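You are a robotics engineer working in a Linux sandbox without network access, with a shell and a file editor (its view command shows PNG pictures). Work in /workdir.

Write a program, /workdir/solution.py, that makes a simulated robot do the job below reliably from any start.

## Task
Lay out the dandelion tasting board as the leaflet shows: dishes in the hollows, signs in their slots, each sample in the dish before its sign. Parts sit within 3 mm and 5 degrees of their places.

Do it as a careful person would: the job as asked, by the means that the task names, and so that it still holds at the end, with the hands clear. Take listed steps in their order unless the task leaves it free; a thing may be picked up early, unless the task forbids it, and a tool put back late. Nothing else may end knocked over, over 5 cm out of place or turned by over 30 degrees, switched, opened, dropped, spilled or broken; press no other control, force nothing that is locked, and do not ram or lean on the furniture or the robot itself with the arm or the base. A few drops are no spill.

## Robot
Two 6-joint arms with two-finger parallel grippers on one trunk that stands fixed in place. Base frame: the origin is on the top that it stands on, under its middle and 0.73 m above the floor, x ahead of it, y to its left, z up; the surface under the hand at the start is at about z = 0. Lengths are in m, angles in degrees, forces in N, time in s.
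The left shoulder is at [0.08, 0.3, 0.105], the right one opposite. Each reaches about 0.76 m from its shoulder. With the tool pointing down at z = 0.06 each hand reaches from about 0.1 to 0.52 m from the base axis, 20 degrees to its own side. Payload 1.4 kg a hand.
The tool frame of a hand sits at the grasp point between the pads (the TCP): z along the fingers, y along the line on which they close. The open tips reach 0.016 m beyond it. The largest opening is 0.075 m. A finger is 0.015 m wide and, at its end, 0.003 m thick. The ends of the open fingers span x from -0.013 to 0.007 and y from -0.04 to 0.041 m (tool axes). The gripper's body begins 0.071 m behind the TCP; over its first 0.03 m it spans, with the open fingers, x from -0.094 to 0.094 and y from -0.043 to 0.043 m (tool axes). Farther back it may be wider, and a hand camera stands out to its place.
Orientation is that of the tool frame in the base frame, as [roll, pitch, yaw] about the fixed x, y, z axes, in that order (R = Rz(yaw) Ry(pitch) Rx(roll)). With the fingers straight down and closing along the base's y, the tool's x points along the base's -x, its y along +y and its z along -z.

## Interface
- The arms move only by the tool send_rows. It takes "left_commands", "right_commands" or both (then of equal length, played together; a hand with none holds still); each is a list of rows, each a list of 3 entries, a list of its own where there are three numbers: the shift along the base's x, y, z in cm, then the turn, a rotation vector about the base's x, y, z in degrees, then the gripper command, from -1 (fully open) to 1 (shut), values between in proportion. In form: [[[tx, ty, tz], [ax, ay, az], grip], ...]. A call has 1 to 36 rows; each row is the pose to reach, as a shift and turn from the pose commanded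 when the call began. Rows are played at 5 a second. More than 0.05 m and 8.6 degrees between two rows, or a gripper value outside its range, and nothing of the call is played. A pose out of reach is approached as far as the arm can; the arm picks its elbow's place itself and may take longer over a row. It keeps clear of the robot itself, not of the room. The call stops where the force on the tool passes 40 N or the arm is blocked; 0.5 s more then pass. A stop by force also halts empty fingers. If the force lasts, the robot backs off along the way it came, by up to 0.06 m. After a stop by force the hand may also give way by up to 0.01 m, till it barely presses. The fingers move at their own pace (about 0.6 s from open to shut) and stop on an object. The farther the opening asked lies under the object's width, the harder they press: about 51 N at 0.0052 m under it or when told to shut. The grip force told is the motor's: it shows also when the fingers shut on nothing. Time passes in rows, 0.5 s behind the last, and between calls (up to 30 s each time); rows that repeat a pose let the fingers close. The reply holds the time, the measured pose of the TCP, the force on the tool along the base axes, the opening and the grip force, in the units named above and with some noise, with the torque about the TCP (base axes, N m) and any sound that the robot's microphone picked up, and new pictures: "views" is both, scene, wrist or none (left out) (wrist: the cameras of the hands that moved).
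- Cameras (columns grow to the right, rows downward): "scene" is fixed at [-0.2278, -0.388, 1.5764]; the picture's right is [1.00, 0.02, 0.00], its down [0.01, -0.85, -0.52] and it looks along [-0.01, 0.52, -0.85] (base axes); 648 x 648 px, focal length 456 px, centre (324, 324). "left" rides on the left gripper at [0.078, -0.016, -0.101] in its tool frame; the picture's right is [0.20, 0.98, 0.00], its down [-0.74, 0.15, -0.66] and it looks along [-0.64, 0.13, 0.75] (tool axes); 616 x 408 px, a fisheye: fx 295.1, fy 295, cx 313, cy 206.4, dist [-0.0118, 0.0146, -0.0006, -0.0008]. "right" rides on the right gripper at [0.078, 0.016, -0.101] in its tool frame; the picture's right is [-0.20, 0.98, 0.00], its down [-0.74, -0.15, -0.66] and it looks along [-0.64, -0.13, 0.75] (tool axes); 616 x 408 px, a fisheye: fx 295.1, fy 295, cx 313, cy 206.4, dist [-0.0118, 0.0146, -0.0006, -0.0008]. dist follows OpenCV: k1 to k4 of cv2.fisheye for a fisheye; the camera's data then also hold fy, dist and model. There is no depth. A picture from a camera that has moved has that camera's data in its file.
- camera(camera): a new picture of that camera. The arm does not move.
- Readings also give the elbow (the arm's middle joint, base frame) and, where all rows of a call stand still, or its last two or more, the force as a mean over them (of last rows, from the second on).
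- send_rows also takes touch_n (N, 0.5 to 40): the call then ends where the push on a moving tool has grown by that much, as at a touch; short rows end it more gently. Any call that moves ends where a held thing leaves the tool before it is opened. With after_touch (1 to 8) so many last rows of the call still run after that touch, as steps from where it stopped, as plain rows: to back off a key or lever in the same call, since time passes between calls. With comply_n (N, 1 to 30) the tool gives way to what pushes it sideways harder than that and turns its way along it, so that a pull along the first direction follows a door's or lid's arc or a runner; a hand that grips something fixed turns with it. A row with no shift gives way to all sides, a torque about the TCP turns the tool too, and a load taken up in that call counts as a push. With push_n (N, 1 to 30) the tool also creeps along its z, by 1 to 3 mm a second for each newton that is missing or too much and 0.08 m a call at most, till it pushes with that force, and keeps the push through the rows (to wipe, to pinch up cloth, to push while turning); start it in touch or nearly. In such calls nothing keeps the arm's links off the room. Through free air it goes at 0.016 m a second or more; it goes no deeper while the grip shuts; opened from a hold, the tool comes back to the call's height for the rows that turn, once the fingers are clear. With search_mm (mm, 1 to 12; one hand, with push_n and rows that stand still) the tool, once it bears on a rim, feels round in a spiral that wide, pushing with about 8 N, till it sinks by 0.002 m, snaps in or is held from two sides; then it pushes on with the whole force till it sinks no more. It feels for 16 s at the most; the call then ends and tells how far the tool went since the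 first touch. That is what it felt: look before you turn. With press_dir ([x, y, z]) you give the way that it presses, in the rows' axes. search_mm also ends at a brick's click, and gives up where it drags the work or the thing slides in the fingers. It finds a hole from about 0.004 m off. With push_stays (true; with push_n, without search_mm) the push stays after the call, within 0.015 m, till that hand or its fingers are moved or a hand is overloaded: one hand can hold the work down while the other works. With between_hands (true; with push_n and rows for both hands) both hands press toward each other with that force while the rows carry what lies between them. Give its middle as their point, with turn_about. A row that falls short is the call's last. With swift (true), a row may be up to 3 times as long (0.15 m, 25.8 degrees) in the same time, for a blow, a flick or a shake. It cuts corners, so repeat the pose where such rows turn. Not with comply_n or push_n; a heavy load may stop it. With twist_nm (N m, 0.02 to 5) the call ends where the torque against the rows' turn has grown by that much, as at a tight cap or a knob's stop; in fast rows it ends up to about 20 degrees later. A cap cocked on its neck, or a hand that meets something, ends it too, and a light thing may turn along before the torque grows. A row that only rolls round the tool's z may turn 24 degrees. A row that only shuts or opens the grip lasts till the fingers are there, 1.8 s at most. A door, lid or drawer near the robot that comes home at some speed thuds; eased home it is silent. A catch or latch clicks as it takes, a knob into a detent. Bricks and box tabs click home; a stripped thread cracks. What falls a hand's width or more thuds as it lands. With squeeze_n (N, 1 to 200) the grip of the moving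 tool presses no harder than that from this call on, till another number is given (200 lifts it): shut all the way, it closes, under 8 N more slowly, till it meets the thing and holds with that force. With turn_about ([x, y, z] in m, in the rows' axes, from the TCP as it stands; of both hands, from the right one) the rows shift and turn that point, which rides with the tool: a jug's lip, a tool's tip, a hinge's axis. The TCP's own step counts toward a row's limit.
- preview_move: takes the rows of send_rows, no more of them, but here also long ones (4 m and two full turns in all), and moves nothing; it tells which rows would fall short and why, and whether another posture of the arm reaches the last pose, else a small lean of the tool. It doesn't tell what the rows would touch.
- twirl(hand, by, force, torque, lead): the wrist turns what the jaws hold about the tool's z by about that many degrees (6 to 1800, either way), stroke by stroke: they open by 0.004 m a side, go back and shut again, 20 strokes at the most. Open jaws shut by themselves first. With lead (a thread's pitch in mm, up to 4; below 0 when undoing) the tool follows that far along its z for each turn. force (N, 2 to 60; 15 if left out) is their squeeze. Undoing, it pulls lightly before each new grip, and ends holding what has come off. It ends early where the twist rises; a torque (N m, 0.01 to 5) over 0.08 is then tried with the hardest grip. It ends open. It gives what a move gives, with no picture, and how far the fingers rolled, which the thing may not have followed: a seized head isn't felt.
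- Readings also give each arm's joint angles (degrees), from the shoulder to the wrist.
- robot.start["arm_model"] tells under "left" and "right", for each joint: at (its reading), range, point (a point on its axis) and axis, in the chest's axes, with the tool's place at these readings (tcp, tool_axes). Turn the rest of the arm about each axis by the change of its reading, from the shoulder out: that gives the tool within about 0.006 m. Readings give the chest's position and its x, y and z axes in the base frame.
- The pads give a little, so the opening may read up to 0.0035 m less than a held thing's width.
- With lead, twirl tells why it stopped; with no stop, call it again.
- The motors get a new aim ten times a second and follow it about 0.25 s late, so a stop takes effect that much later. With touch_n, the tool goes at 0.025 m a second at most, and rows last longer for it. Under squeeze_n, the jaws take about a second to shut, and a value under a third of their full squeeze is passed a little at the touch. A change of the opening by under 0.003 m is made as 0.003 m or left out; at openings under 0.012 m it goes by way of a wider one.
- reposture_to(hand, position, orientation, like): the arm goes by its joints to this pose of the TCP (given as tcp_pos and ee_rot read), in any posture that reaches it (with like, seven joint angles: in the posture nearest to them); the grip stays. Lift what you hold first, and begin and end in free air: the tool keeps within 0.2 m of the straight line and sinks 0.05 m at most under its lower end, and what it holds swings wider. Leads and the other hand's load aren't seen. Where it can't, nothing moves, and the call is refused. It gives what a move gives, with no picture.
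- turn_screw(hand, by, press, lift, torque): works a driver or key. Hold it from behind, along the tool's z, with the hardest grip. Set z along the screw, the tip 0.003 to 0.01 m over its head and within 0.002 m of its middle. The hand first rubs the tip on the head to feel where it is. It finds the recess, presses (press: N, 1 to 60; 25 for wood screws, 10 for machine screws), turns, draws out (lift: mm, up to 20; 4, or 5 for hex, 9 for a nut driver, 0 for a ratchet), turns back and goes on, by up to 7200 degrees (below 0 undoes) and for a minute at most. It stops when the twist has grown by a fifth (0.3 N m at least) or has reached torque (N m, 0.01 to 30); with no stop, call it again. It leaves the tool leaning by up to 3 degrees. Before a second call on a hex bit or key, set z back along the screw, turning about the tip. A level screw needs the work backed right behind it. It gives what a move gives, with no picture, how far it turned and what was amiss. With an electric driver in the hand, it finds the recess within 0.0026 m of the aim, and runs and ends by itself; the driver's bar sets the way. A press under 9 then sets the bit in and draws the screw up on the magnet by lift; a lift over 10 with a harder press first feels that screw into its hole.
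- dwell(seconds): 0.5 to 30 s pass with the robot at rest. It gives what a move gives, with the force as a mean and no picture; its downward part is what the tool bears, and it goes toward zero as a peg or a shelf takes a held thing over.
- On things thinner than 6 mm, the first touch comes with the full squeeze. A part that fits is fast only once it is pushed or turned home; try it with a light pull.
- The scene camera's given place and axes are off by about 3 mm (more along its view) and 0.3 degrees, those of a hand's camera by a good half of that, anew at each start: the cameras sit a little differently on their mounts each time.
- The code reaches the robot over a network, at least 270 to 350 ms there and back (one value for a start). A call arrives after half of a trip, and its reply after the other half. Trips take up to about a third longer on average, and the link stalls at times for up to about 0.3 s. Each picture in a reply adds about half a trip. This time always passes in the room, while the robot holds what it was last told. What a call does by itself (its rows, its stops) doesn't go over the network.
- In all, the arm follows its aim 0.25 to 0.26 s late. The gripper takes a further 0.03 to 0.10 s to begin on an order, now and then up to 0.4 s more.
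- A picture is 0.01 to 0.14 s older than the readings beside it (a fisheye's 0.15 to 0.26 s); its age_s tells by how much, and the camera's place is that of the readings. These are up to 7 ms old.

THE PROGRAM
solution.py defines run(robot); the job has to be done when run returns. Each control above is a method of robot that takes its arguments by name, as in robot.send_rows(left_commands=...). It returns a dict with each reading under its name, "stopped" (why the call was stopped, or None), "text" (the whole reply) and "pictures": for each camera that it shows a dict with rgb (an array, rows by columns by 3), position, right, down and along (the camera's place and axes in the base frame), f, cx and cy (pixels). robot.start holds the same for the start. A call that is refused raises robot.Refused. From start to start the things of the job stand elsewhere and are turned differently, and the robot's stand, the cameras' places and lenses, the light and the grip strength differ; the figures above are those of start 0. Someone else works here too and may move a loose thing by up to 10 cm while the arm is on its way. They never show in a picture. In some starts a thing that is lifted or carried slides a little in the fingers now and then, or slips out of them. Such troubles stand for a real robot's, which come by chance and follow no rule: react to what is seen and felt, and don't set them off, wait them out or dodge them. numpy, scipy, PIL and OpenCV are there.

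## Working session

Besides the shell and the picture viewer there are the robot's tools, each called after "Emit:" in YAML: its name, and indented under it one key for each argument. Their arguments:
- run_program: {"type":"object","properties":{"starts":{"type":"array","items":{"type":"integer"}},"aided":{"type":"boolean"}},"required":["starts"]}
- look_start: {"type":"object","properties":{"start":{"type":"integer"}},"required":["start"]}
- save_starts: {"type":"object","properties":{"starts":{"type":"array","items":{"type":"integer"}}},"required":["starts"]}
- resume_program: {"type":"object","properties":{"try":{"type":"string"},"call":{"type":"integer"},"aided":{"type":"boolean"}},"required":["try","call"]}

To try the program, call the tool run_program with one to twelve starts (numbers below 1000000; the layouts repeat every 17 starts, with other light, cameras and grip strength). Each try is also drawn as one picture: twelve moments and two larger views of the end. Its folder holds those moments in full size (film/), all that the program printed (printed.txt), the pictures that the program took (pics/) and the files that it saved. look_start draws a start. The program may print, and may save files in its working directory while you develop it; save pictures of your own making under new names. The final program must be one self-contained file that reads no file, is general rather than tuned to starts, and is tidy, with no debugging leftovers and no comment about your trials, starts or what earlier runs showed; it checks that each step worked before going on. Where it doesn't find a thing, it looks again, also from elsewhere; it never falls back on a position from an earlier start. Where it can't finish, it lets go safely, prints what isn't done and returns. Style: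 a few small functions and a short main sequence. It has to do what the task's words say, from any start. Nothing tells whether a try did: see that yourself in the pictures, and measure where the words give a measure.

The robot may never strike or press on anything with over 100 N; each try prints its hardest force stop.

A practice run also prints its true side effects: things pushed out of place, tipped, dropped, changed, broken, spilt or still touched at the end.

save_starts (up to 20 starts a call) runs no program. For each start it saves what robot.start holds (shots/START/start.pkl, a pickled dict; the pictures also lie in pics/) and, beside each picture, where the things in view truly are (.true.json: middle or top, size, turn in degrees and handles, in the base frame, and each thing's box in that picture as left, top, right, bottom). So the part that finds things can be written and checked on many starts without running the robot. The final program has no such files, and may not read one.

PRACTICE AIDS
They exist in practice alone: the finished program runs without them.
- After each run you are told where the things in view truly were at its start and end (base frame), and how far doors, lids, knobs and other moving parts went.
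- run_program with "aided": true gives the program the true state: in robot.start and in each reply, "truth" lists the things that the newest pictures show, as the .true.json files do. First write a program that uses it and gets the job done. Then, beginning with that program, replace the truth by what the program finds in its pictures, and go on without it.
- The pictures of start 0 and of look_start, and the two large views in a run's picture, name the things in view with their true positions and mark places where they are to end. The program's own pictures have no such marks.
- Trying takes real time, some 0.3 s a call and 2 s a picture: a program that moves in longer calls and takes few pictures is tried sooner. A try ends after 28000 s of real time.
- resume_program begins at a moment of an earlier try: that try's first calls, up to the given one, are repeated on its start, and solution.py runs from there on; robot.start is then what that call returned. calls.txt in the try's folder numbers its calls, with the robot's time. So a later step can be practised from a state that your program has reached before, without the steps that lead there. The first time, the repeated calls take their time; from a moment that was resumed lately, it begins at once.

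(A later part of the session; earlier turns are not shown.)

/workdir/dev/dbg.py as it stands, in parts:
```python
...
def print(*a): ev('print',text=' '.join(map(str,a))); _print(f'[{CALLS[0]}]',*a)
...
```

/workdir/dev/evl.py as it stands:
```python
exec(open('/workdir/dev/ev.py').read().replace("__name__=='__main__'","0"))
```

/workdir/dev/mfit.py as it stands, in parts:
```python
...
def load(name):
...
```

Emit:
run_program:
  starts: [193,194,195,196,197,198,199,200]
  aided: true

```text
start 193: the program ran to its end; ended at 3577 s after 925 calls; force stops 0; side effects: none; picture: runs/026_start193/film.png
truly, at the start (base frame, m): tasting board middle [0.401, 0.326, 0.013], turned -95.0 degrees; tasting dish middle [0.225, 0.56, 0.011], turned -93.0 degrees; lettuce sign middle [0.404, 0.021, 0.038], turned -79.0 degrees; lettuce heart middle [0.157, 0.06, 0.014], turned -6.0 degrees; tasting dish middle [0.25, 0.653, 0.011], turned -73.0 degrees; leaf sign middle [0.447, 0.091, 0.038], turned -79.0 degrees; dandelion leaf sprig middle [0.23, 0.387, 0.01], turned -55.0 degrees; tasting dish middle [0.449, 0.551, 0.011], turned -88.0 degrees; flower sign middle [0.459, 0.032, 0.038], turned -79.0 degrees; dandelion bloom middle [0.254, 0.13, 0.009], turned -113.0 degrees; tasting dish middle [0.423, 0.647, 0.011], turned -102.0 degrees; root sign middle [0.392, 0.08, 0.038], turned -79.0 degrees; root stick middle [0.22, 0.244, 0.01], turned 101.0 degrees; mill hopper middle [0.452, -0.255, 0.023], turned -90.0 degrees; grounds drawer middle [0.298, -0.246, 0.024], turned -86.0 degrees; spindle cap middle [0.377, -0.135, 0.009], turned -90.0 degrees
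truly, at the end (base frame, m): tasting board middle [0.401, 0.327, 0.013], turned -95.0 degrees; tasting dish middle [0.427, 0.345, 0.054], turned -143.0 degrees; lettuce sign middle [0.474, 0.441, 0.042], turned -95.0 degrees; lettuce heart middle [0.386, 0.449, 0.041], turned -13.0 degrees; tasting dish middle [0.38, 0.288, 0.031], turned -95.0 degrees; leaf sign middle [0.468, 0.361, 0.042], turned -95.0 degrees; dandelion leaf sprig middle [0.388, 0.366, 0.034], turned -1.0 degrees; tasting dish middle [0.386, 0.369, 0.031], turned -95.0 degrees; flower sign middle [0.461, 0.281, 0.042], turned -95.0 degrees; dandelion bloom middle [0.379, 0.288, 0.033], turned 21.0 degrees; tasting dish middle [0.393, 0.448, 0.031], turned -95.0 degrees; root sign middle [0.413, 0.136, 0.016], turned -83.0 degrees; root stick middle [0.22, 0.245, 0.01], turned -97.0 degrees; mill hopper middle [0.452, -0.255, 0.023], turned -90.0 degrees; grounds drawer middle [0.298, -0.246, 0.024], turned -86.0 degrees; spindle cap middle [0.377, -0.135, 0.009], turned -90.0 degrees
['root sign', 'lettuce']
[72] Trying again: stopped in row 5 (left hand): the held thing left the tool; the commanded pose is now the measured one
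[114] Trying again: the dish for the lettuce is no longer where it was
[181] Trying again: INJECTED drop of root sign
[199] Trying again: no grasp takes the root sign to its place
[201] Trying again: no grasp takes the root sign to its place
[203] Trying again: no grasp takes the root sign to its place
[205] Trying again: no grasp takes the root sign to its place
[207] Trying again: no grasp takes the root sign to its place
[209] Trying again: no grasp takes the root sign to its place
[289] Trying again: INJECTED drop of lettuce
[313] Trying again: the lettuce is no longer where it was
[343] Trying again: the lettuce has shifted in the fingers
[426] Trying again: the lettuce has shifted in the fingers
[465] Trying again: the lettuce is not to be seen
[480] Trying again: the place of the root is no longer where it was
[516] Trying again: the place of the root is no longer where it was
[551] Trying again: the place of the root is no longer where it was
[587] Trying again: the place of the root is no longer where it was
[622] Trying again: the place of the root is no longer where it was
[674] Trying again: the place of the root is no longer where it was
[768] Trying again: the place of the dish for the root is no longer where it was
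[814] Trying again: the place of the dish for the root is no longer where it was
[853] Trying again: no grasp takes the root sign to its place
[855] Trying again: no grasp takes the root sign to its place
[885] Trying again: the sprig is not to be seen
[914] Trying again: the lettuce is not to be seen
[916] Trying again: there is no dish for the root
[919] Trying again: there is no dish for the root
[924] Not in its place: dish for the root, root sign, sprig, lettuce, root
dis(0.5,-0.7,z20,0d,t0) dis(42.3,-19.8,z40,-48d,t3) dis(-0.6,0.5,z20,0d,t0) dis(-0.5,-0.2,z20,0d,t0) rooS-- bloS(2.2,-0.6,z10,0d,t4) sprS(2.2,-0.3,z10,0d,t4) letS(1.2,-0.1,z10,0d,t0) roo-- blo(-0.5,-0.8,z24,26d,t0) spr(1.7,-2.3,z24,4d,t0) let(-7.6,0.2,z18,-8d,t90)
calls 924 pics 613 cpu 166

start 194: the program ran to its end; ended at 1720 s after 476 calls; force stops 0; side effects: none; picture: runs/026_start194/film.png
truly, at the start (base frame, m): tasting board middle [0.389, 0.331, 0.013], turned -89.0 degrees; tasting dish middle [0.218, 0.532, 0.011], turned -108.0 degrees; lettuce sign middle [0.432, 0.028, 0.038], turned -65.0 degrees; lettuce heart middle [0.206, 0.056, 0.014], turned -6.0 degrees; tasting dish middle [0.242, 0.661, 0.011], turned -84.0 degrees; leaf sign middle [0.458, 0.106, 0.038], turned -65.0 degrees; dandelion leaf sprig middle [0.212, 0.361, 0.01], turned -55.0 degrees; tasting dish middle [0.431, 0.546, 0.011], turned -93.0 degrees; flower sign middle [0.483, 0.051, 0.038], turned -65.0 degrees; dandelion bloom middle [0.293, 0.046, 0.009], turned -64.0 degrees; tasting dish middle [0.397, 0.671, 0.011], turned -88.0 degrees; root sign middle [0.407, 0.082, 0.038], turned -65.0 degrees; root stick middle [0.247, 0.18, 0.01], turned 101.0 degrees; mill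 hopper middle [0.452, -0.255, 0.023], turned -90.0 degrees; grounds drawer middle [0.298, -0.246, 0.024], turned -86.0 degrees; spindle cap middle [0.377, -0.135, 0.009], turned -90.0 degrees
truly, at the end (base frame, m): tasting board middle [0.389, 0.331, 0.013], turned -89.0 degrees; tasting dish middle [0.372, 0.211, 0.031], turned -89.0 degrees; lettuce sign middle [0.45, 0.452, 0.042], turned -89.0 degrees; lettuce heart middle [0.369, 0.451, 0.038], turned 0.0 degrees; tasting dish middle [0.371, 0.291, 0.031], turned -89.0 degrees; leaf sign middle [0.451, 0.372, 0.042], turned -90.0 degrees; dandelion leaf sprig middle [0.37, 0.371, 0.034], turned 1.0 degrees; tasting dish middle [0.369, 0.371, 0.031], turned -89.0 degrees; flower sign middle [0.451, 0.292, 0.042], turned -90.0 degrees; dandelion bloom middle [0.372, 0.292, 0.033], turned -110.0 degrees; tasting dish middle [0.369, 0.451, 0.031], turned -89.0 degrees; root sign middle [0.452, 0.212, 0.042], turned -90.0 degrees; root stick middle [0.371, 0.211, 0.034], turned 1.0 degrees; mill hopper middle [0.452, -0.255, 0.023], turned -90.0 degrees; grounds drawer middle [0.298, -0.246, 0.024], turned -86.0 degrees; spindle cap middle [0.377, -0.135, 0.009], turned -90.0 degrees
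['lettuce sign', 'root']
[135] Trying again: INJECTED drop of lettuce sign
[194] Trying again: the fingers do not get down beside the lettuce sign
[203] Trying again: the fingers do not get down beside the lettuce sign
[212] Trying again: the fingers do not get down beside the lettuce sign
[236] Trying again: the fingers do not get down beside the lettuce sign
[245] Trying again: the fingers do not get down beside the lettuce sign
[364] Trying again: INJECTED drop of root
[475] The board is laid out.
dis(-1.1,0.3,z20,0d,t0) dis(-0.7,0.3,z20,0d,t0) dis(-1.3,0.3,z20,0d,t0) dis(0.1,0.3,z20,0d,t0) rooS(-0.7,-0.1,z10,-1d,t0) bloS(-0.3,-0.1,z10,-1d,t0) sprS(1.1,-0.1,z10,-1d,t0) letS(1.5,-0.1,z10,0d,t0) roo(-2.1,0.3,z24,0d,t0) blo(0.3,1.3,z24,-111d,t0) spr(-0.3,0.3,z24,0d,t0) let(0.1,0.3,z24,-1d,t0)
calls 475 pics 288 cpu 89

start 195: the program ran to its end; ended at 1371 s after 436 calls; force stops 0; side effects: none; picture: runs/026_start195/film.png
truly, at the start (base frame, m): tasting board middle [0.344, 0.172, 0.013], turned -92.0 degrees; tasting dish middle [0.248, 0.399, 0.011], turned -86.0 degrees; lettuce sign middle [0.438, -0.113, 0.038], turned -95.0 degrees; lettuce heart middle [0.146, -0.123, 0.014], turned -42.0 degrees; tasting dish middle [0.195, 0.507, 0.011], turned -105.0 degrees; leaf sign middle [0.499, -0.058, 0.038], turned -95.0 degrees; dandelion leaf sprig middle [0.143, 0.216, 0.01], turned -88.0 degrees; tasting dish middle [0.37, 0.399, 0.011], turned -93.0 degrees; flower sign middle [0.494, -0.118, 0.038], turned -95.0 degrees; dandelion bloom middle [0.291, -0.069, 0.009], turned -93.0 degrees; tasting dish middle [0.349, 0.51, 0.011], turned -82.0 degrees; root sign middle [0.443, -0.054, 0.038], turned -95.0 degrees;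 root stick middle [0.2, 0.059, 0.01], turned 86.0 degrees; spindle cap middle [0.327, -0.285, 0.009], turned -90.0 degrees; mill hopper middle [0.402, -0.405, 0.023], turned -90.0 degrees; tasting leaflet middle [0.564, 0.215, 0.133], turned -86.0 degrees
truly, at the end (base frame, m): tasting board middle [0.344, 0.172, 0.013], turned -92.0 degrees; tasting dish middle [0.32, 0.053, 0.031], turned -92.0 degrees; lettuce sign middle [0.411, 0.289, 0.042], turned -93.0 degrees; lettuce heart middle [0.329, 0.293, 0.038], turned -2.0 degrees; tasting dish middle [0.33, 0.293, 0.031], turned -92.0 degrees; leaf sign middle [0.409, 0.209, 0.042], turned -93.0 degrees; dandelion leaf sprig middle [0.326, 0.214, 0.034], turned -1.0 degrees; tasting dish middle [0.327, 0.213, 0.031], turned -92.0 degrees; flower sign middle [0.404, 0.129, 0.042], turned -93.0 degrees; dandelion bloom middle [0.324, 0.133, 0.033], turned -117.0 degrees; tasting dish middle [0.323, 0.132, 0.031], turned -92.0 degrees; root sign middle [0.4, 0.049, 0.042], turned -92.0 degrees; root stick middle [0.32, 0.053, 0.034], turned -3.0 degrees; spindle cap middle [0.327, -0.285, 0.009], turned -90.0 degrees; mill hopper middle [0.402, -0.405, 0.023], turned -90.0 degrees; spacer collar middle [0.237, -0.285, 0.008], turned -90.0 degrees
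['root sign', 'sprig']
[145] Trying again: INJECTED drop of root sign
[277] Trying again: INJECTED drop of sprig
[435] The board is laid out.
dis(-1.8,0.2,z20,0d,t0) dis(-1.6,-0.7,z20,0d,t0) dis(-0.4,0.4,z20,0d,t0) dis(-0.2,0.4,z20,0d,t0) rooS(-1.3,-1.0,z10,0d,t0) bloS(-0.1,-0.9,z10,-1d,t0) sprS(2.1,-0.8,z10,-1d,t3) letS(1.3,-0.7,z10,-1d,t0) roo(-1.8,0.2,z24,-1d,t0) blo(-0.6,0.3,z24,-115d,t0) spr(-1.5,1.3,z24,1d,t1) let(-1.2,0.4,z24,0d,t0)
calls 435 pics 232 cpu 70

start 196: the program ran to its end; ended at 1585 s after 452 calls; force stops 0; side effects: none; picture: runs/026_start196/film.png
truly, at the start (base frame, m): tasting board middle [0.414, 0.307, 0.013], turned -94.0 degrees; tasting dish middle [0.259, 0.535, 0.011], turned -90.0 degrees; lettuce sign middle [0.463, -0.018, 0.038], turned -57.0 degrees; tasting dish middle [0.248, 0.643, 0.011], turned -124.0 degrees; leaf sign middle [0.478, 0.063, 0.038], turned -57.0 degrees; dandelion leaf sprig middle [0.243, 0.418, 0.01], turned -105.0 degrees; tasting dish middle [0.463, 0.531, 0.011], turned -84.0 degrees; flower sign middle [0.51, 0.013, 0.038], turned -57.0 degrees; dandelion bloom middle [0.357, 0.031, 0.009], turned -111.0 degrees; tasting dish middle [0.432, 0.63, 0.011], turned -94.0 degrees; root sign middle [0.43, 0.033, 0.038], turned -57.0 degrees; root stick middle [0.246, 0.293, 0.01], turned 51.0 degrees; mill hopper middle [0.452, -0.255, 0.023], turned -90.0 degrees; grounds drawer middle [0.298, -0.246, 0.024], turned -86.0 degrees; spindle cap middle [0.377, -0.135, 0.009], turned -90.0 degrees; spacer collar middle [0.287, -0.135, 0.008], turned -90.0 degrees
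truly, at the end (base frame, m): tasting board middle [0.414, 0.307, 0.013], turned -94.0 degrees; tasting dish middle [0.386, 0.188, 0.031], turned -94.0 degrees; lettuce sign middle [0.485, 0.421, 0.042], turned -95.0 degrees; lettuce heart middle [0.405, 0.428, 0.038], turned -4.0 degrees; tasting dish middle [0.393, 0.268, 0.031], turned 86.0 degrees; leaf sign middle [0.477, 0.342, 0.042], turned -95.0 degrees; dandelion leaf sprig middle [0.398, 0.348, 0.034], turned -3.0 degrees; tasting dish middle [0.398, 0.348, 0.031], turned -94.0 degrees; flower sign middle [0.471, 0.262, 0.042], turned -94.0 degrees; dandelion bloom middle [0.392, 0.268, 0.033], turned 14.0 degrees; tasting dish middle [0.406, 0.428, 0.031], turned -94.0 degrees; root sign middle [0.466, 0.182, 0.042], turned -95.0 degrees; root stick middle [0.386, 0.189, 0.034], turned -4.0 degrees; mill hopper middle [0.452, -0.255, 0.023], turned -90.0 degrees; grounds drawer middle [0.298, -0.246, 0.024], turned -86.0 degrees; spindle cap middle [0.377, -0.135, 0.009], turned -90.0 degrees
['bloom sign', 'root']
[30] Trying again: stopped in row 1 (left hand): the held thing left the tool; the commanded pose is now the measured one
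[198] Trying again: INJECTED drop of bloom sign
[382] Trying again: INJECTED drop of root
[451] The board is laid out.
dis(-1.6,-0.7,z20,0d,t0) dis(-0.2,-0.4,z20,0d,t0) dis(-0.8,-0.2,z20,0d,t0) dis(1.6,0.1,z20,0d,t0) rooS(-1.0,-1.1,z10,-1d,t0) bloS(-1.6,-0.9,z10,0d,t4) sprS(-1.2,-0.7,z10,-1d,t3) letS(1.3,-1.3,z10,-1d,t0) roo(-1.7,0.3,z24,0d,t0) blo(-1.2,-0.4,z24,18d,t0) spr(-0.8,-0.2,z24,1d,t0) let(0.6,0.1,z24,0d,t0)
calls 451 pics 274 cpu 88

start 197: the program ran to its end; ended at 1956 s after 553 calls; force stops 0; side effects: none; picture: runs/026_start197/film.png
truly, at the start (base frame, m): tasting board middle [0.393, 0.368, 0.013], turned -94.0 degrees; tasting dish middle [0.294, 0.607, 0.011], turned -90.0 degrees; lettuce sign middle [0.399, 0.025, 0.038], turned -92.0 degrees; tasting dish middle [0.305, 0.687, 0.011], turned -105.0 degrees; leaf sign middle [0.457, 0.083, 0.038], turned -92.0 degrees; dandelion leaf sprig middle [0.231, 0.448, 0.01], turned -55.0 degrees; tasting dish middle [0.423, 0.593, 0.011], turned -87.0 degrees; flower sign middle [0.455, 0.023, 0.038], turned -92.0 degrees; dandelion bloom middle [0.311, 0.084, 0.009], turned -102.0 degrees; tasting dish middle [0.469, 0.712, 0.011], turned -70.0 degrees; root sign middle [0.401, 0.085, 0.038], turned -92.0 degrees; root stick middle [0.226, 0.324, 0.01], turned 90.0 degrees; mill hopper middle [0.452, -0.205, 0.023], turned -90.0 degrees; grounds drawer middle [0.298, -0.196, 0.024], turned -86.0 degrees; burr spindle middle [0.447, -0.505, 0.073], turned -90.0 degrees; tasting leaflet middle [0.612, 0.387, 0.133], turned -88.0 degrees
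truly, at the end (base frame, m): tasting board middle [0.393, 0.368, 0.013], turned -94.0 degrees; tasting dish middle [0.366, 0.25, 0.031], turned -94.0 degrees; lettuce sign middle [0.462, 0.483, 0.042], turned -94.0 degrees; lettuce heart middle [0.384, 0.489, 0.038], turned -5.0 degrees; tasting dish middle [0.372, 0.329, 0.031], turned -94.0 degrees; leaf sign middle [0.457, 0.404, 0.042], turned -94.0 degrees; dandelion leaf sprig middle [0.343, 0.421, 0.048], turned -36.0 degrees; tasting dish middle [0.379, 0.409, 0.031], turned -94.0 degrees; flower sign middle [0.453, 0.323, 0.042], turned -95.0 degrees; dandelion bloom middle [0.37, 0.329, 0.033], turned 25.0 degrees; tasting dish middle [0.384, 0.49, 0.031], turned -94.0 degrees; root sign middle [0.447, 0.244, 0.042], turned -94.0 degrees; root stick middle [0.367, 0.25, 0.034], turned -4.0 degrees; mill hopper middle [0.452, -0.205, 0.023], turned -90.0 degrees; grounds drawer middle [0.298, -0.196, 0.024], turned -86.0 degrees; burr spindle middle [0.447, -0.505, 0.073], turned -90.0 degrees
['sprig sign', 'sprig']
[51] Trying again: stopped in row 4 (left hand): the held thing left the tool; the commanded pose is now the measured one
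[215] Trying again: INJECTED drop of sprig sign
[280] Trying again: stopped in row 5 (left hand): the held thing left the tool; the commanded pose is now the measured one
[379] Trying again: INJECTED drop of sprig
[402] Trying again: the fingers do not get down beside the sprig
[413] Trying again: the fingers do not get down beside the sprig
[423] Trying again: the sprig is no longer where it was
[433] Trying again: the sprig is no longer where it was
[443] Trying again: the sprig is no longer where it was
[454] Trying again: the fingers do not get down beside the sprig
[533] Trying again: the fingers do not get down beside the sprig
[544] Trying again: the fingers do not get down beside the sprig
[552] Not in its place: sprig
dis(-0.7,0.4,z20,0d,t0) dis(-0.2,-0.4,z20,0d,t0) dis(1.2,-0.1,z20,0d,t0) dis(0.5,1.1,z20,0d,t0) rooS(0.9,0.1,z10,0d,t0) bloS(1.4,-0.7,z10,-1d,t0) sprS(-0.3,0.4,z10,0d,t3) letS(-0.8,-0.5,z10,0d,t3) roo(0.3,0.5,z24,0d,t0) blo(-2.2,-0.5,z24,29d,t0) spr(-35.6,9.4,z23,-32d,t20) let(0.6,0.1,z24,-1d,t0)
calls 552 pics 317 cpu 99

start 198: the program ran to its end; ended at 1424 s after 411 calls; force stops 0; side effects: none; picture: runs/026_start198/film.png
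truly, at the start (base frame, m): tasting board middle [0.399, 0.362, 0.013], turned -92.0 degrees; tasting dish middle [0.306, 0.596, 0.011], turned -82.0 degrees; lettuce sign middle [0.431, 0.032, 0.038], turned -65.0 degrees; lettuce heart middle [0.236, 0.042, 0.014], turned -12.0 degrees; tasting dish middle [0.303, 0.708, 0.011], turned -128.0 degrees; leaf sign middle [0.457, 0.11, 0.038], turned -65.0 degrees; dandelion leaf sprig middle [0.237, 0.459, 0.01], turned -120.0 degrees; tasting dish middle [0.433, 0.59, 0.011], turned -92.0 degrees; flower sign middle [0.482, 0.056, 0.038], turned -65.0 degrees; tasting dish middle [0.551, 0.674, 0.011], turned -86.0 degrees; root sign middle [0.406, 0.087, 0.038], turned -65.0 degrees; root stick middle [0.248, 0.248, 0.01], turned 88.0 degrees; mill hopper middle [0.452, -0.205, 0.023], turned -90.0 degrees; grounds drawer middle [0.298, -0.196, 0.024], turned -86.0 degrees; burr spindle middle [0.447, -0.505, 0.073], turned -90.0 degrees; spindle holder middle [0.447, -0.505, 0.01], turned -90.0 degrees
truly, at the end (base frame, m): tasting board middle [0.399, 0.362, 0.013], turned -92.0 degrees; tasting dish middle [0.375, 0.242, 0.031], turned -92.0 degrees; lettuce sign middle [0.465, 0.479, 0.042], turned -93.0 degrees; lettuce heart middle [0.385, 0.483, 0.038], turned -2.0 degrees; tasting dish middle [0.378, 0.323, 0.031], turned -92.0 degrees; leaf sign middle [0.462, 0.4, 0.042], turned -93.0 degrees; dandelion leaf sprig middle [0.382, 0.403, 0.034], turned -4.0 degrees; tasting dish middle [0.382, 0.403, 0.031], turned -92.0 degrees; flower sign middle [0.459, 0.319, 0.042], turned -93.0 degrees; dandelion bloom middle [0.378, 0.323, 0.033], turned 64.0 degrees; tasting dish middle [0.385, 0.483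, 0.031], turned -93.0 degrees; root sign middle [0.429, 0.167, 0.013], turned -68.0 degrees; root stick middle [0.375, 0.242, 0.034], turned -2.0 degrees; mill hopper middle [0.452, -0.205, 0.023], turned -90.0 degrees; grounds drawer middle [0.298, -0.196, 0.024], turned -86.0 degrees; burr spindle middle [0.447, -0.505, 0.073], turned -90.0 degrees
['root sign', 'root']
[106] Trying again: the dish for the lettuce has shifted in the fingers
[198] Trying again: INJECTED drop of root sign
[216] Trying again: no grasp takes the root sign to its place
[218] Trying again: no grasp takes the root sign to its place
[220] Trying again: no grasp takes the root sign to its place
[222] Trying again: no grasp takes the root sign to its place
[224] Trying again: no grasp takes the root sign to its place
[226] Trying again: no grasp takes the root sign to its place
[338] Trying again: INJECTED drop of root
[398] Trying again: no grasp takes the root sign to its place
[400] Trying again: no grasp takes the root sign to its place
[410] Not in its place: root sign
dis(-1.8,-0.8,z20,0d,t0) dis(-1.6,0.3,z20,0d,t0) dis(-0.4,0.4,z20,0d,t0) dis(-0.2,0.4,z20,-1d,t0) rooS-- bloS(-0.1,-0.9,z10,-1d,t0) sprS(0.0,0.2,z10,-1d,t0) letS(0.3,-0.8,z10,-1d,t0) roo(-1.8,-0.8,z24,0d,t0) blo(-1.6,0.3,z24,66d,t0) spr(-0.4,0.4,z24,-2d,t0) let(-0.2,0.4,z24,0d,t0)
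calls 410 pics 240 cpu 82

start 199: the program ran to its end; ended at 1853 s after 550 calls; force stops 0; side effects: none; picture: runs/026_start199/film.png
truly, at the start (base frame, m): tasting board middle [0.385, 0.225, 0.013], turned -91.0 degrees; tasting dish middle [0.188, 0.427, 0.011], turned -53.0 degrees; lettuce sign middle [0.493, -0.112, 0.038], turned -70.0 degrees; lettuce heart middle [0.157, 0.04, 0.014], turned 19.0 degrees; tasting dish middle [0.302, 0.527, 0.011], turned -83.0 degrees; leaf sign middle [0.525, -0.036, 0.038], turned -70.0 degrees; dandelion leaf sprig middle [0.254, 0.285, 0.01], turned -94.0 degrees; tasting dish middle [0.415, 0.443, 0.011], turned -90.0 degrees; flower sign middle [0.545, -0.092, 0.038], turned -70.0 degrees; dandelion bloom middle [0.284, -0.001, 0.009], turned -57.0 degrees; tasting dish middle [0.449, 0.521, 0.011], turned -97.0 degrees; root sign middle [0.472, -0.055, 0.038], turned -70.0 degrees; root stick middle [0.214, 0.155, 0.01], turned 103.0 degrees; mill hopper middle [0.452, -0.355, 0.023], turned -90.0 degrees; spindle cap middle [0.377, -0.235, 0.009], turned -90.0 degrees; grounds drawer middle [0.298, -0.346, 0.024], turned -86.0 degrees
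truly, at the end (base frame, m): tasting board middle [0.386, 0.225, 0.013], turned -91.0 degrees; tasting dish middle [0.364, 0.105, 0.031], turned -91.0 degrees; lettuce sign middle [0.45, 0.343, 0.042], turned -91.0 degrees; lettuce heart middle [0.37, 0.345, 0.038], turned -2.0 degrees; tasting dish middle [0.366, 0.184, 0.031], turned -91.0 degrees; leaf sign middle [0.448, 0.263, 0.042], turned -92.0 degrees; dandelion leaf sprig middle [0.369, 0.265, 0.034], turned -1.0 degrees; tasting dish middle [0.368, 0.265, 0.031], turned -91.0 degrees; flower sign middle [0.445, 0.183, 0.042], turned -91.0 degrees; dandelion bloom middle [0.366, 0.181, 0.033], turned -158.0 degrees; tasting dish middle [0.37, 0.345, 0.031], turned -92.0 degrees; root sign middle [0.445, 0.103, 0.042], turned -92.0 degrees; root stick middle [0.363, 0.105, 0.034], turned -1.0 degrees; mill hopper middle [0.452, -0.355, 0.023], turned -90.0 degrees; spindle cap middle [0.377, -0.235, 0.009], turned -90.0 degrees; grounds drawer middle [0.298, -0.346, 0.024], turned -86.0 degrees
['root sign', 'bloom']
[48] Trying again: stopped in row 5 (left hand): the held thing left the tool; the commanded pose is now the measured one
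[170] Trying again: INJECTED drop of root sign
[354] Trying again: INJECTED drop of bloom
[549] Not in its place: bloom
dis(-1.9,-0.4,z20,0d,t0) dis(-1.3,-1.3,z20,0d,t0) dis(-0.7,-0.3,z20,0d,t0) dis(-0.1,-0.3,z20,-1d,t0) rooS(-0.5,-1.0,z10,-1d,t0) bloS(-1.9,-1.0,z10,0d,t3) sprS(-0.3,-0.9,z10,-1d,t0) letS(0.3,-0.9,z10,0d,t0) roo(-2.9,-0.4,z24,0d,t0) blo(-1.2,-4.3,z24,-157d,t180) spr(0.3,-0.3,z24,0d,t0) let(-0.1,-0.3,z24,-1d,t0)
calls 549 pics 314 cpu 83

start 200: the program ran to its end; ended at 1348 s after 396 calls; force stops 0; side effects: none; picture: runs/026_start200/film.png
truly, at the start (base frame, m): tasting board middle [0.426, 0.321, 0.013], turned -90.0 degrees; tasting dish middle [0.197, 0.527, 0.011], turned -116.0 degrees; lettuce sign middle [0.384, 0.041, 0.038], turned -102.0 degrees; lettuce heart middle [0.237, 0.032, 0.014], turned -8.0 degrees; tasting dish middle [0.266, 0.626, 0.011], turned -84.0 degrees; leaf sign middle [0.452, 0.088, 0.038], turned -102.0 degrees; dandelion leaf sprig middle [0.303, 0.455, 0.01], turned -93.0 degrees; tasting dish middle [0.431, 0.551, 0.011], turned -78.0 degrees; flower sign middle [0.439, 0.029, 0.038], turned -102.0 degrees; dandelion bloom middle [0.227, 0.197, 0.009], turned -99.0 degrees; tasting dish middle [0.521, 0.633, 0.011], turned -86.0 degrees; root sign middle [0.397, 0.1, 0.038], turned -102.0 degrees; root stick middle [0.288, 0.221, 0.01], turned 73.0 degrees; mill hopper middle [0.452, -0.255, 0.023], turned -90.0 degrees; grounds drawer middle [0.298, -0.246, 0.024], turned -86.0 degrees; spindle cap middle [0.377, -0.135, 0.009], turned -90.0 degrees
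truly, at the end (base frame, m): tasting board middle [0.426, 0.321, 0.013], turned -90.0 degrees; tasting dish middle [0.407, 0.28, 0.031], turned -90.0 degrees; lettuce sign middle [0.292, 0.168, 0.003], turned -11.0 degrees; lettuce heart middle [0.407, 0.441, 0.038], turned 0.0 degrees; tasting dish middle [0.408, 0.202, 0.031], turned -90.0 degrees; leaf sign middle [0.486, 0.36, 0.042], turned -90.0 degrees; dandelion leaf sprig middle [0.408, 0.361, 0.034], turned 0.0 degrees; tasting dish middle [0.407, 0.361, 0.031], turned -90.0 degrees; flower sign middle [0.486, 0.281, 0.042], turned -90.0 degrees; dandelion bloom middle [0.407, 0.281, 0.033], turned -141.0 degrees; tasting dish middle [0.408, 0.442, 0.031], turned -90.0 degrees; root sign middle [0.487, 0.201, 0.042], turned -90.0 degrees; root stick middle [0.407, 0.202, 0.034], turned 0.0 degrees; mill hopper middle [0.452, -0.255, 0.023], turned -90.0 degrees; grounds drawer middle [0.298, -0.246, 0.024], turned -86.0 degrees; spindle cap middle [0.377, -0.135, 0.009], turned -90.0 degrees
['lettuce sign', 'lettuce']
[147] Trying again: INJECTED drop of lettuce sign
[165] Trying again: no grasp takes the lettuce sign to its place
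[167] Trying again: no grasp takes the lettuce sign to its place
[169] Trying again: no grasp takes the lettuce sign to its place
[171] Trying again: no grasp takes the lettuce sign to its place
[173] Trying again: no grasp takes the lettuce sign to its place
[175] Trying again: no grasp takes the lettuce sign to its place
[268] Trying again: INJECTED drop of lettuce
[353] Trying again: no grasp takes the lettuce sign to its place
[395] Not in its place: lettuce sign
dis(-0.0,1.0,z20,0d,t0) dis(-1.0,-1.0,z20,0d,t0) dis(-1.0,-0.0,z20,0d,t0) dis(-0.0,1.0,z20,0d,t0) letS-- rooS(-0.6,0.0,z10,0d,t0) bloS(-1.6,0.0,z10,0d,t3) sprS(-1.6,-1.0,z10,0d,t3) roo(-1.0,1.0,z24,0d,t0) blo(-1.0,0.0,z24,-141d,t0) spr(-0.0,-0.0,z24,0d,t0) let(-1.0,0.0,z24,0d,t0)
calls 395 pics 229 cpu 75
```

```bash
cd /workdir/dev; python3 - <<'E'
import pickle,glob,numpy as np,collections
C=collections.Counter(); N=0
for f in sorted(glob.glob('/workdir/runs/0[12][0-9]_*/ev.pkl')):
    if f.split('/')[3]<'017': continue
    ev=pickle.load(open(f,'rb'))['ev']; part=None; z=None; N+=1
    for e in ev:
        if e['kind']=='lay': part=e['name']
        if e['kind']=='call' and 'left_tcp_pos' in e['reply']:
            r=e['reply']
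            if r['stopped'] and 'left the tool' in r['stopped']:
                w=[x for x in e['who'] if x not in('play','call','_r')][-3:]
                print(f.split('/')[3],e['call'],part,'/'.join(w),r['stopped'][11:17],'z %.0f->%.0f'%(z*1e3,r['left_tcp_pos'][2]*1e3)); C[part.split()[0] if 'dish' in part else 'sign' if 'sign' in part else 'sample']+=1
            z=r['left_tcp_pos'][2]
print(N,C)
E
python3 lg.py 026_start198 96 128 | cut -c1-170
```

```text
017_start16 434 sprig attempt/carry_to/rise row 5  z 52->64
017_start2 166 dish for the lettuce go/travel/swing row 19 z 83->92
017_start6 120 dish for the root carry_to/rise/slide row 3  z 73->111
017_start6 222 dish for the lettuce carry_to/rise/slide row 1  z 73->77
017_start6 483 root attempt/carry_to/rise row 5  z 55->70
017_start7 340 lettuce attempt/carry_to/rise row 4  z 63->85
017_start9 203 sprig attempt/carry_to/settle row 8  z 72->50
017_start9 283 sprig attempt/carry_to/rise row 5  z 56->70
017_start9 503 bloom go/travel/swing row 22 z 107->105
019_start107 87 dish for the lettuce carry_to/rise/slide row 5  z 30->63
019_start114 67 dish for the sprig carry_to/rise/slide row 5  z 27->55
023_start166 49 dish for the bloom go/travel/swing row 8  z 92->100
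023_start166 258 lettuce sign go/travel/swing row 3  z 82->86
023_start166 424 lettuce sign carry_to/rise/slide row 4  z 36->83
026_start193 72 dish for the sprig carry_to/rise/slide row 5  z 28->61
026_start196 30 dish for the root go/travel/swing row 1  z 88->90
026_start197 51 dish for the bloom carry_to/rise/slide row 4  z 60->91
026_start197 280 sprig sign carry_to/rise/slide row 5  z 19->47
026_start199 48 dish for the bloom carry_to/rise/slide row 5  z 28->58
71 Counter({'dish': 10, 'sample': 6, 'sign': 3})
96 allowed/allows
97 take_hold/go op74.6
98 take_hold/go op74.6 <1.00 e[ 5 -3 1] y-1 t0/0>
99 move/take_hold op74.6 miss[0.2 1.4 0.6] z56 <0.98 e[3 0 2] y-0 t0/0>
100 move/take_hold op74.6 miss[0.6 0. 2.1] z25 <0.92 e[4 1 2] y-0 t0/0>
101 move/take_hold op74.6 miss[ 0.2 -0.1 1.1] z25 <0.92 e[4 1 2] y-1 t0/0>
102 take_hold/grip op51.6 g24
103 take_hold/look op51.6 g24
104 carry_to/rise op51.6 g24
105 carry_to/rise op51.6 g25
106 carry_to/go op51.2 g22 <0.35 e[ 5 6 16] y-2 t6/5> PRINT Trying again: the dish for the lettuce has shifted in the fi
107 carry_to/rise op51.2 g22
108 carry_to/rise op51.2 g22
109 carry_to/go op51.2 g22 <0.26 e[ 4 0 13] y-1 t5/8>
110 put_back/carry_to op51.2 g22 miss[-3.2 -2. -6.3] z55 <0.98 e[4 1 3] y-0 t2/1>
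111 put_back/carry_to op51.2 g22 miss[0.7 0.7 2.3] z39
112 let_go/grip op57.2
113 let_go/rise op57.2
114 let_go/rise op57.2
115 find/go op75.0
116 find/go op75.0 <0.78 e[ 0 -1 1] y-0 t0/0>
117 sweep/go op75.0
118 sweep/go op75.0
119 sweep/go op75.0
120 sweep/go op75.0
121 sweep/go op75.0
122 sweep/go op75.0
123 sweep/go op75.0
124 sweep/go op75.0
125 sweep/go op75.0
126 sweep/go op75.0
127 sweep/go op75.0
128 sweep/go op75.0 <0.92 e[ 3 0 -1] y-1 t0/0>
```

```bash
cd /workdir/dev; python3 lg.py 026_start193 289 700 | grep -v '^[0-9]* *\(go\|sweep\|find/sweep\|.*listcomp.*\)* op75.[0-9]$' | grep -E 'LAY|PRINT|<| g[0-9]' | cut -c1-130 | awk 'NR<=150' | awk 'NR%1==0' | head -120
```

```text
289 carry_to/go op0.0 g15 PRINT Trying again: INJECTED drop of lettuce
306 find/go op74.9 <1.00 e[ 0 -1 -1] y-0 t0/3>
310 take_hold/go op54.0 <0.99 e[-1 -1 -1] y-0 t0/3>
311 move/take_hold op54.0 miss[-0.1 1.6 0.1] z101 <1.00 e[ 0 -1 -1] y-0 t0/3>
312 move/take_hold op54.1 g2 F5 miss[ -0.1 -16.3  5.9] z70 <0.54 e[1 4 0] y-1 t50/3>
313 move/take_hold op54.0 miss[-1.  0.8 -1.8] z67 <0.32 e[-1 15 11] y1 t78/3> PRINT Trying again: the lettuce is no longer where i
316 find/go op74.9 <0.63 e[-2 6 12] y0 t90/3>
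330 find/go op74.9 <0.69 e[0 3 2] y-1 t90/9>
334 take_hold/go op54.0 <0.71 e[0 6 2] y-2 t90/9>
335 move/take_hold op54.0 miss[-0.6 1.3 -1.1] z89 <0.61 e[0 4 2] y-2 t90/9>
336 move/take_hold op54.0 miss[0.6 0.1 0.5] z57 <0.62 e[1 4 2] y-2 t90/9>
337 take_hold/grip op30.8 g9
338 take_hold/look op29.6 g5
339 carry_to/rise op29.6 g4
340 carry_to/rise op29.6 g4
341 carry_to/go op25.5 g6 <0.38 e[-1 6 3] y8 t93/1>
342 move/carry_to op25.5 g6 miss[-1.  0. -1.3] z82 <0.54 e[1 7 0] y12 t96/0>
343 carry_to/hover op25.5 g6 miss[ 0. -0.5 0.9] z74 <0.38 e[ 2 7 -1] y12 t96/1> PRINT Trying again: the lettuce has shifted in the
344 carry_to/rise op25.5 g6
345 carry_to/rise op25.5 g6
346 carry_to/go op25.5 g6 <0.42 e[ 3 5 -1] y20 t101/8>
347 put_back/rise op25.5 g6
348 put_back/rise op25.5 g6
349 put_back/go op25.5 g7
350 recover/put_back op25.5 g6 miss[ 1.2 -0.7 -0.6] z88
351 recover/put_back op25.3 g5 miss[1.8 0.3 3.7] z58
355 find/go op74.7 <0.63 e[2 4 3] y0 t90/9>
369 find/go op74.7 <0.59 e[ 4 3 -5] y-2 t90/0>
384 find/go op74.7 <0.65 e[ 4 3 -5] y-2 t90/0>
388 take_hold/go op53.8 <0.58 e[ 6 5 -5] y-2 t90/0>
389 move/take_hold op53.8 miss[-0.6 -0.3 0.4] z82 <0.57 e[ 6 2 -5] y-3 t90/0>
390 move/take_hold op53.8 miss[0.4 0.2 0.2] z50 <0.51 e[ 7 2 -5] y-3 t90/0>
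392 take_hold/look op24.5 g8
393 carry_to/rise op24.5 g8
394 carry_to/rise op24.5 g8
395 carry_to/go op24.5 g8 <0.61 e[ 7 2 -3] y-8 t86/2>
396 move/carry_to op24.5 g8 miss[-0.6 0.7 -0.4] z76 <0.58 e[ 5 3 -4] y-8 t86/0>
397 carry_to/hover op24.5 g8 miss[-0.8 -0.8 -0.1] z74 <0.70 e[ 6 3 -7] y-9 t86/0>
398 carry_to/hover op24.5 g8 miss[ 0.7 0.3 -0. ] z58 <0.70 e[ 5 3 -6] y-10 t86/1>
402 find/go op75.0 <0.61 e[ 2 6 -3] y-1 t90/0>
415 find/go op75.0 <0.62 e[ 7 7 -3] y5 t90/0>
419 take_hold/go op35.9 <0.64 e[ 8 6 -3] y2 t90/0>
420 move/take_hold op35.9 miss[ 1. -0.1 -0.2] z84 <0.52 e[ 8 5 -3] y0 t90/0>
421 move/take_hold op35.9 miss[-0.2 -0.5 0.5] z52 <0.61 e[ 8 5 -3] y1 t90/0>
422 take_hold/grip op24.5 g7
423 take_hold/look op24.5 g7
424 carry_to/rise op24.5 g7
425 carry_to/rise op24.5 g7
426 carry_to/go op24.5 g7 <0.37 e[10 -5 0] y22 t91/1> PRINT Trying again: the lettuce has shifted in the fingers
427 carry_to/rise op24.5 g8
428 carry_to/rise op24.5 g7
429 carry_to/go op24.5 g7 <0.43 e[ 8 -3 0] y23 t91/1>
430 put_back/rise op24.5 g7
431 put_back/rise op24.5 g7
432 put_back/go op24.3 g7
433 recover/put_back op24.3 g7 miss[-0.2 0.2 0.6] z85
434 recover/put_back op24.3 g7 miss[-0.2 -0.7 -1.3] z55
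438 find/go op75.0 <0.48 e[ 5 6 -3] y5 t90/0>
451 find/go op75.0 <0.53 e[-1 5 -1] y-4 t90/18>
452 find/go op75.0 <0.51 e[ 5 5 -3] y4 t90/0>
465 find/go op75.0 <0.47 e[ 0 5 -3] y-1 t90/0> PRINT Trying again: the lettuce is not to be seen
466 let_go/rise op75.0 LAY root
467 find/go op75.0 <0.98 e[-1 0 0] y-0 t0/0>
472 take_hold/go op41.0 <0.94 e[-2 -1 0] y0 t0/0>
473 move/take_hold op41.0 miss[-1.2 -0.6 -0.5] z54 <0.91 e[-2 0 0] y-0 t0/0>
474 move/take_hold op41.0 miss[1.8 0.3 0.3] z22 <0.83 e[-1 -1 1] y0 t0/0>
475 take_hold/grip op19.8 g4
476 take_hold/look op19.8 g4
477 carry_to/rise op19.8 g4
478 carry_to/rise op19.8 g4
479 carry_to/go op19.8 g4
480 carry_to/go op19.8 g4 <0.88 e[1 0 0] y0 t1/1> PRINT Trying again: the place of the root is no longer where it wa
481 carry_to/rise op19.8 g4
482 carry_to/rise op19.8 g4
483 carry_to/go op19.8 g4
484 carry_to/go op19.8 g4 <0.88 e[-1 1 0] y0 t0/2>
485 put_back/carry_to op19.8 g4 miss[-0.5 0.7 -0.4] z51 <0.84 e[-1 0 1] y-1 t1/0>
486 put_back/carry_to op19.8 g4 miss[ 1.1 -0.3 0.4] z23
503 find/go op74.7 <0.99 e[-2 0 1] y0 t0/0>
508 take_hold/go op40.7 <0.90 e[-2 -1 1] y0 t0/0>
509 move/take_hold op40.7 miss[0.9 0.4 0.7] z54 <0.91 e[-1 0 1] y0 t0/0>
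510 move/take_hold op40.7 miss[-0.7 -1. -1.2] z22 <0.85 e[-1 0 1] y-0 t0/0>
511 take_hold/grip op19.6 g5
512 take_hold/look op19.6 g5
513 carry_to/rise op19.6 g5
514 carry_to/rise op19.6 g5
515 carry_to/go op19.6 g5
516 carry_to/go op19.6 g5 <0.91 e[-1 1 0] y-0 t1/1> PRINT Trying again: the place of the root is no longer where it wa
517 carry_to/rise op19.6 g4
518 carry_to/go op19.6 g5
519 carry_to/go op19.6 g5 <0.84 e[-1 0 0] y0 t0/2>
520 put_back/carry_to op19.6 g4 miss[-0.1 0.3 0.1] z51 <0.83 e[-2 0 1] y-0 t1/0>
521 put_back/carry_to op19.6 g5 miss[ 0.3 0.2 -0.4] z23
538 find/go op75.0 <0.98 e[-2 1 1] y0 t0/0>
543 take_hold/go op40.9 <0.94 e[-2 1 1] y0 t0/0>
544 move/take_hold op40.9 miss[ 0.7 -0.6 0.4] z55 <0.95 e[-1 0 1] y0 t0/1>
545 move/take_hold op40.9 miss[-0.1 0. -0.4] z23 <0.87 e[-1 1 1] y0 t0/0>
546 take_hold/grip op18.6 g7
547 take_hold/look op18.6 g7
548 carry_to/rise op18.6 g7
549 carry_to/rise op18.6 g7
550 carry_to/go op18.6 g7
551 carry_to/go op18.6 g7 <0.82 e[1 0 0] y-1 t0/0> PRINT Trying again: the place of the root is no longer where it wa
552 carry_to/rise op18.6 g7
553 carry_to/rise op18.6 g7
554 carry_to/go op18.6 g8
555 carry_to/go op18.6 g7 <0.83 e[-2 1 -1] y-0 t1/2>
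556 put_back/carry_to op18.6 g7 miss[-0.4 0.6 -0.4] z52 <0.83 e[-2 1 0] y-0 t2/0>
557 put_back/carry_to op18.6 g7 miss[-0.4 -0.1 0.1] z24
574 find/go op75.0 <0.95 e[-1 0 1] y0 t0/0>
579 take_hold/go op41.0 <0.91 e[-1 -1 1] y-0 t0/0>
580 move/take_hold op41.0 miss[-0.1 0.4 1. ] z54 <0.93 e[-1 0 1] y-0 t0/1>
581 move/take_hold op41.0 miss[-0.1 -0.2 -0.7] z22 <0.85 e[0 0 1] y-0 t0/1>
582 take_hold/grip op19.8 g4
583 take_hold/look op19.8 g4
584 carry_to/rise op19.8 g4
585 carry_to/rise op19.8 g4
586 carry_to/go op19.8 g4
587 carry_to/go op19.8 g4 <0.89 e[-1 1 0] y1 t1/0> PRINT Trying again: the place of the root is no longer where it wa
588 carry_to/rise op19.8 g4
```

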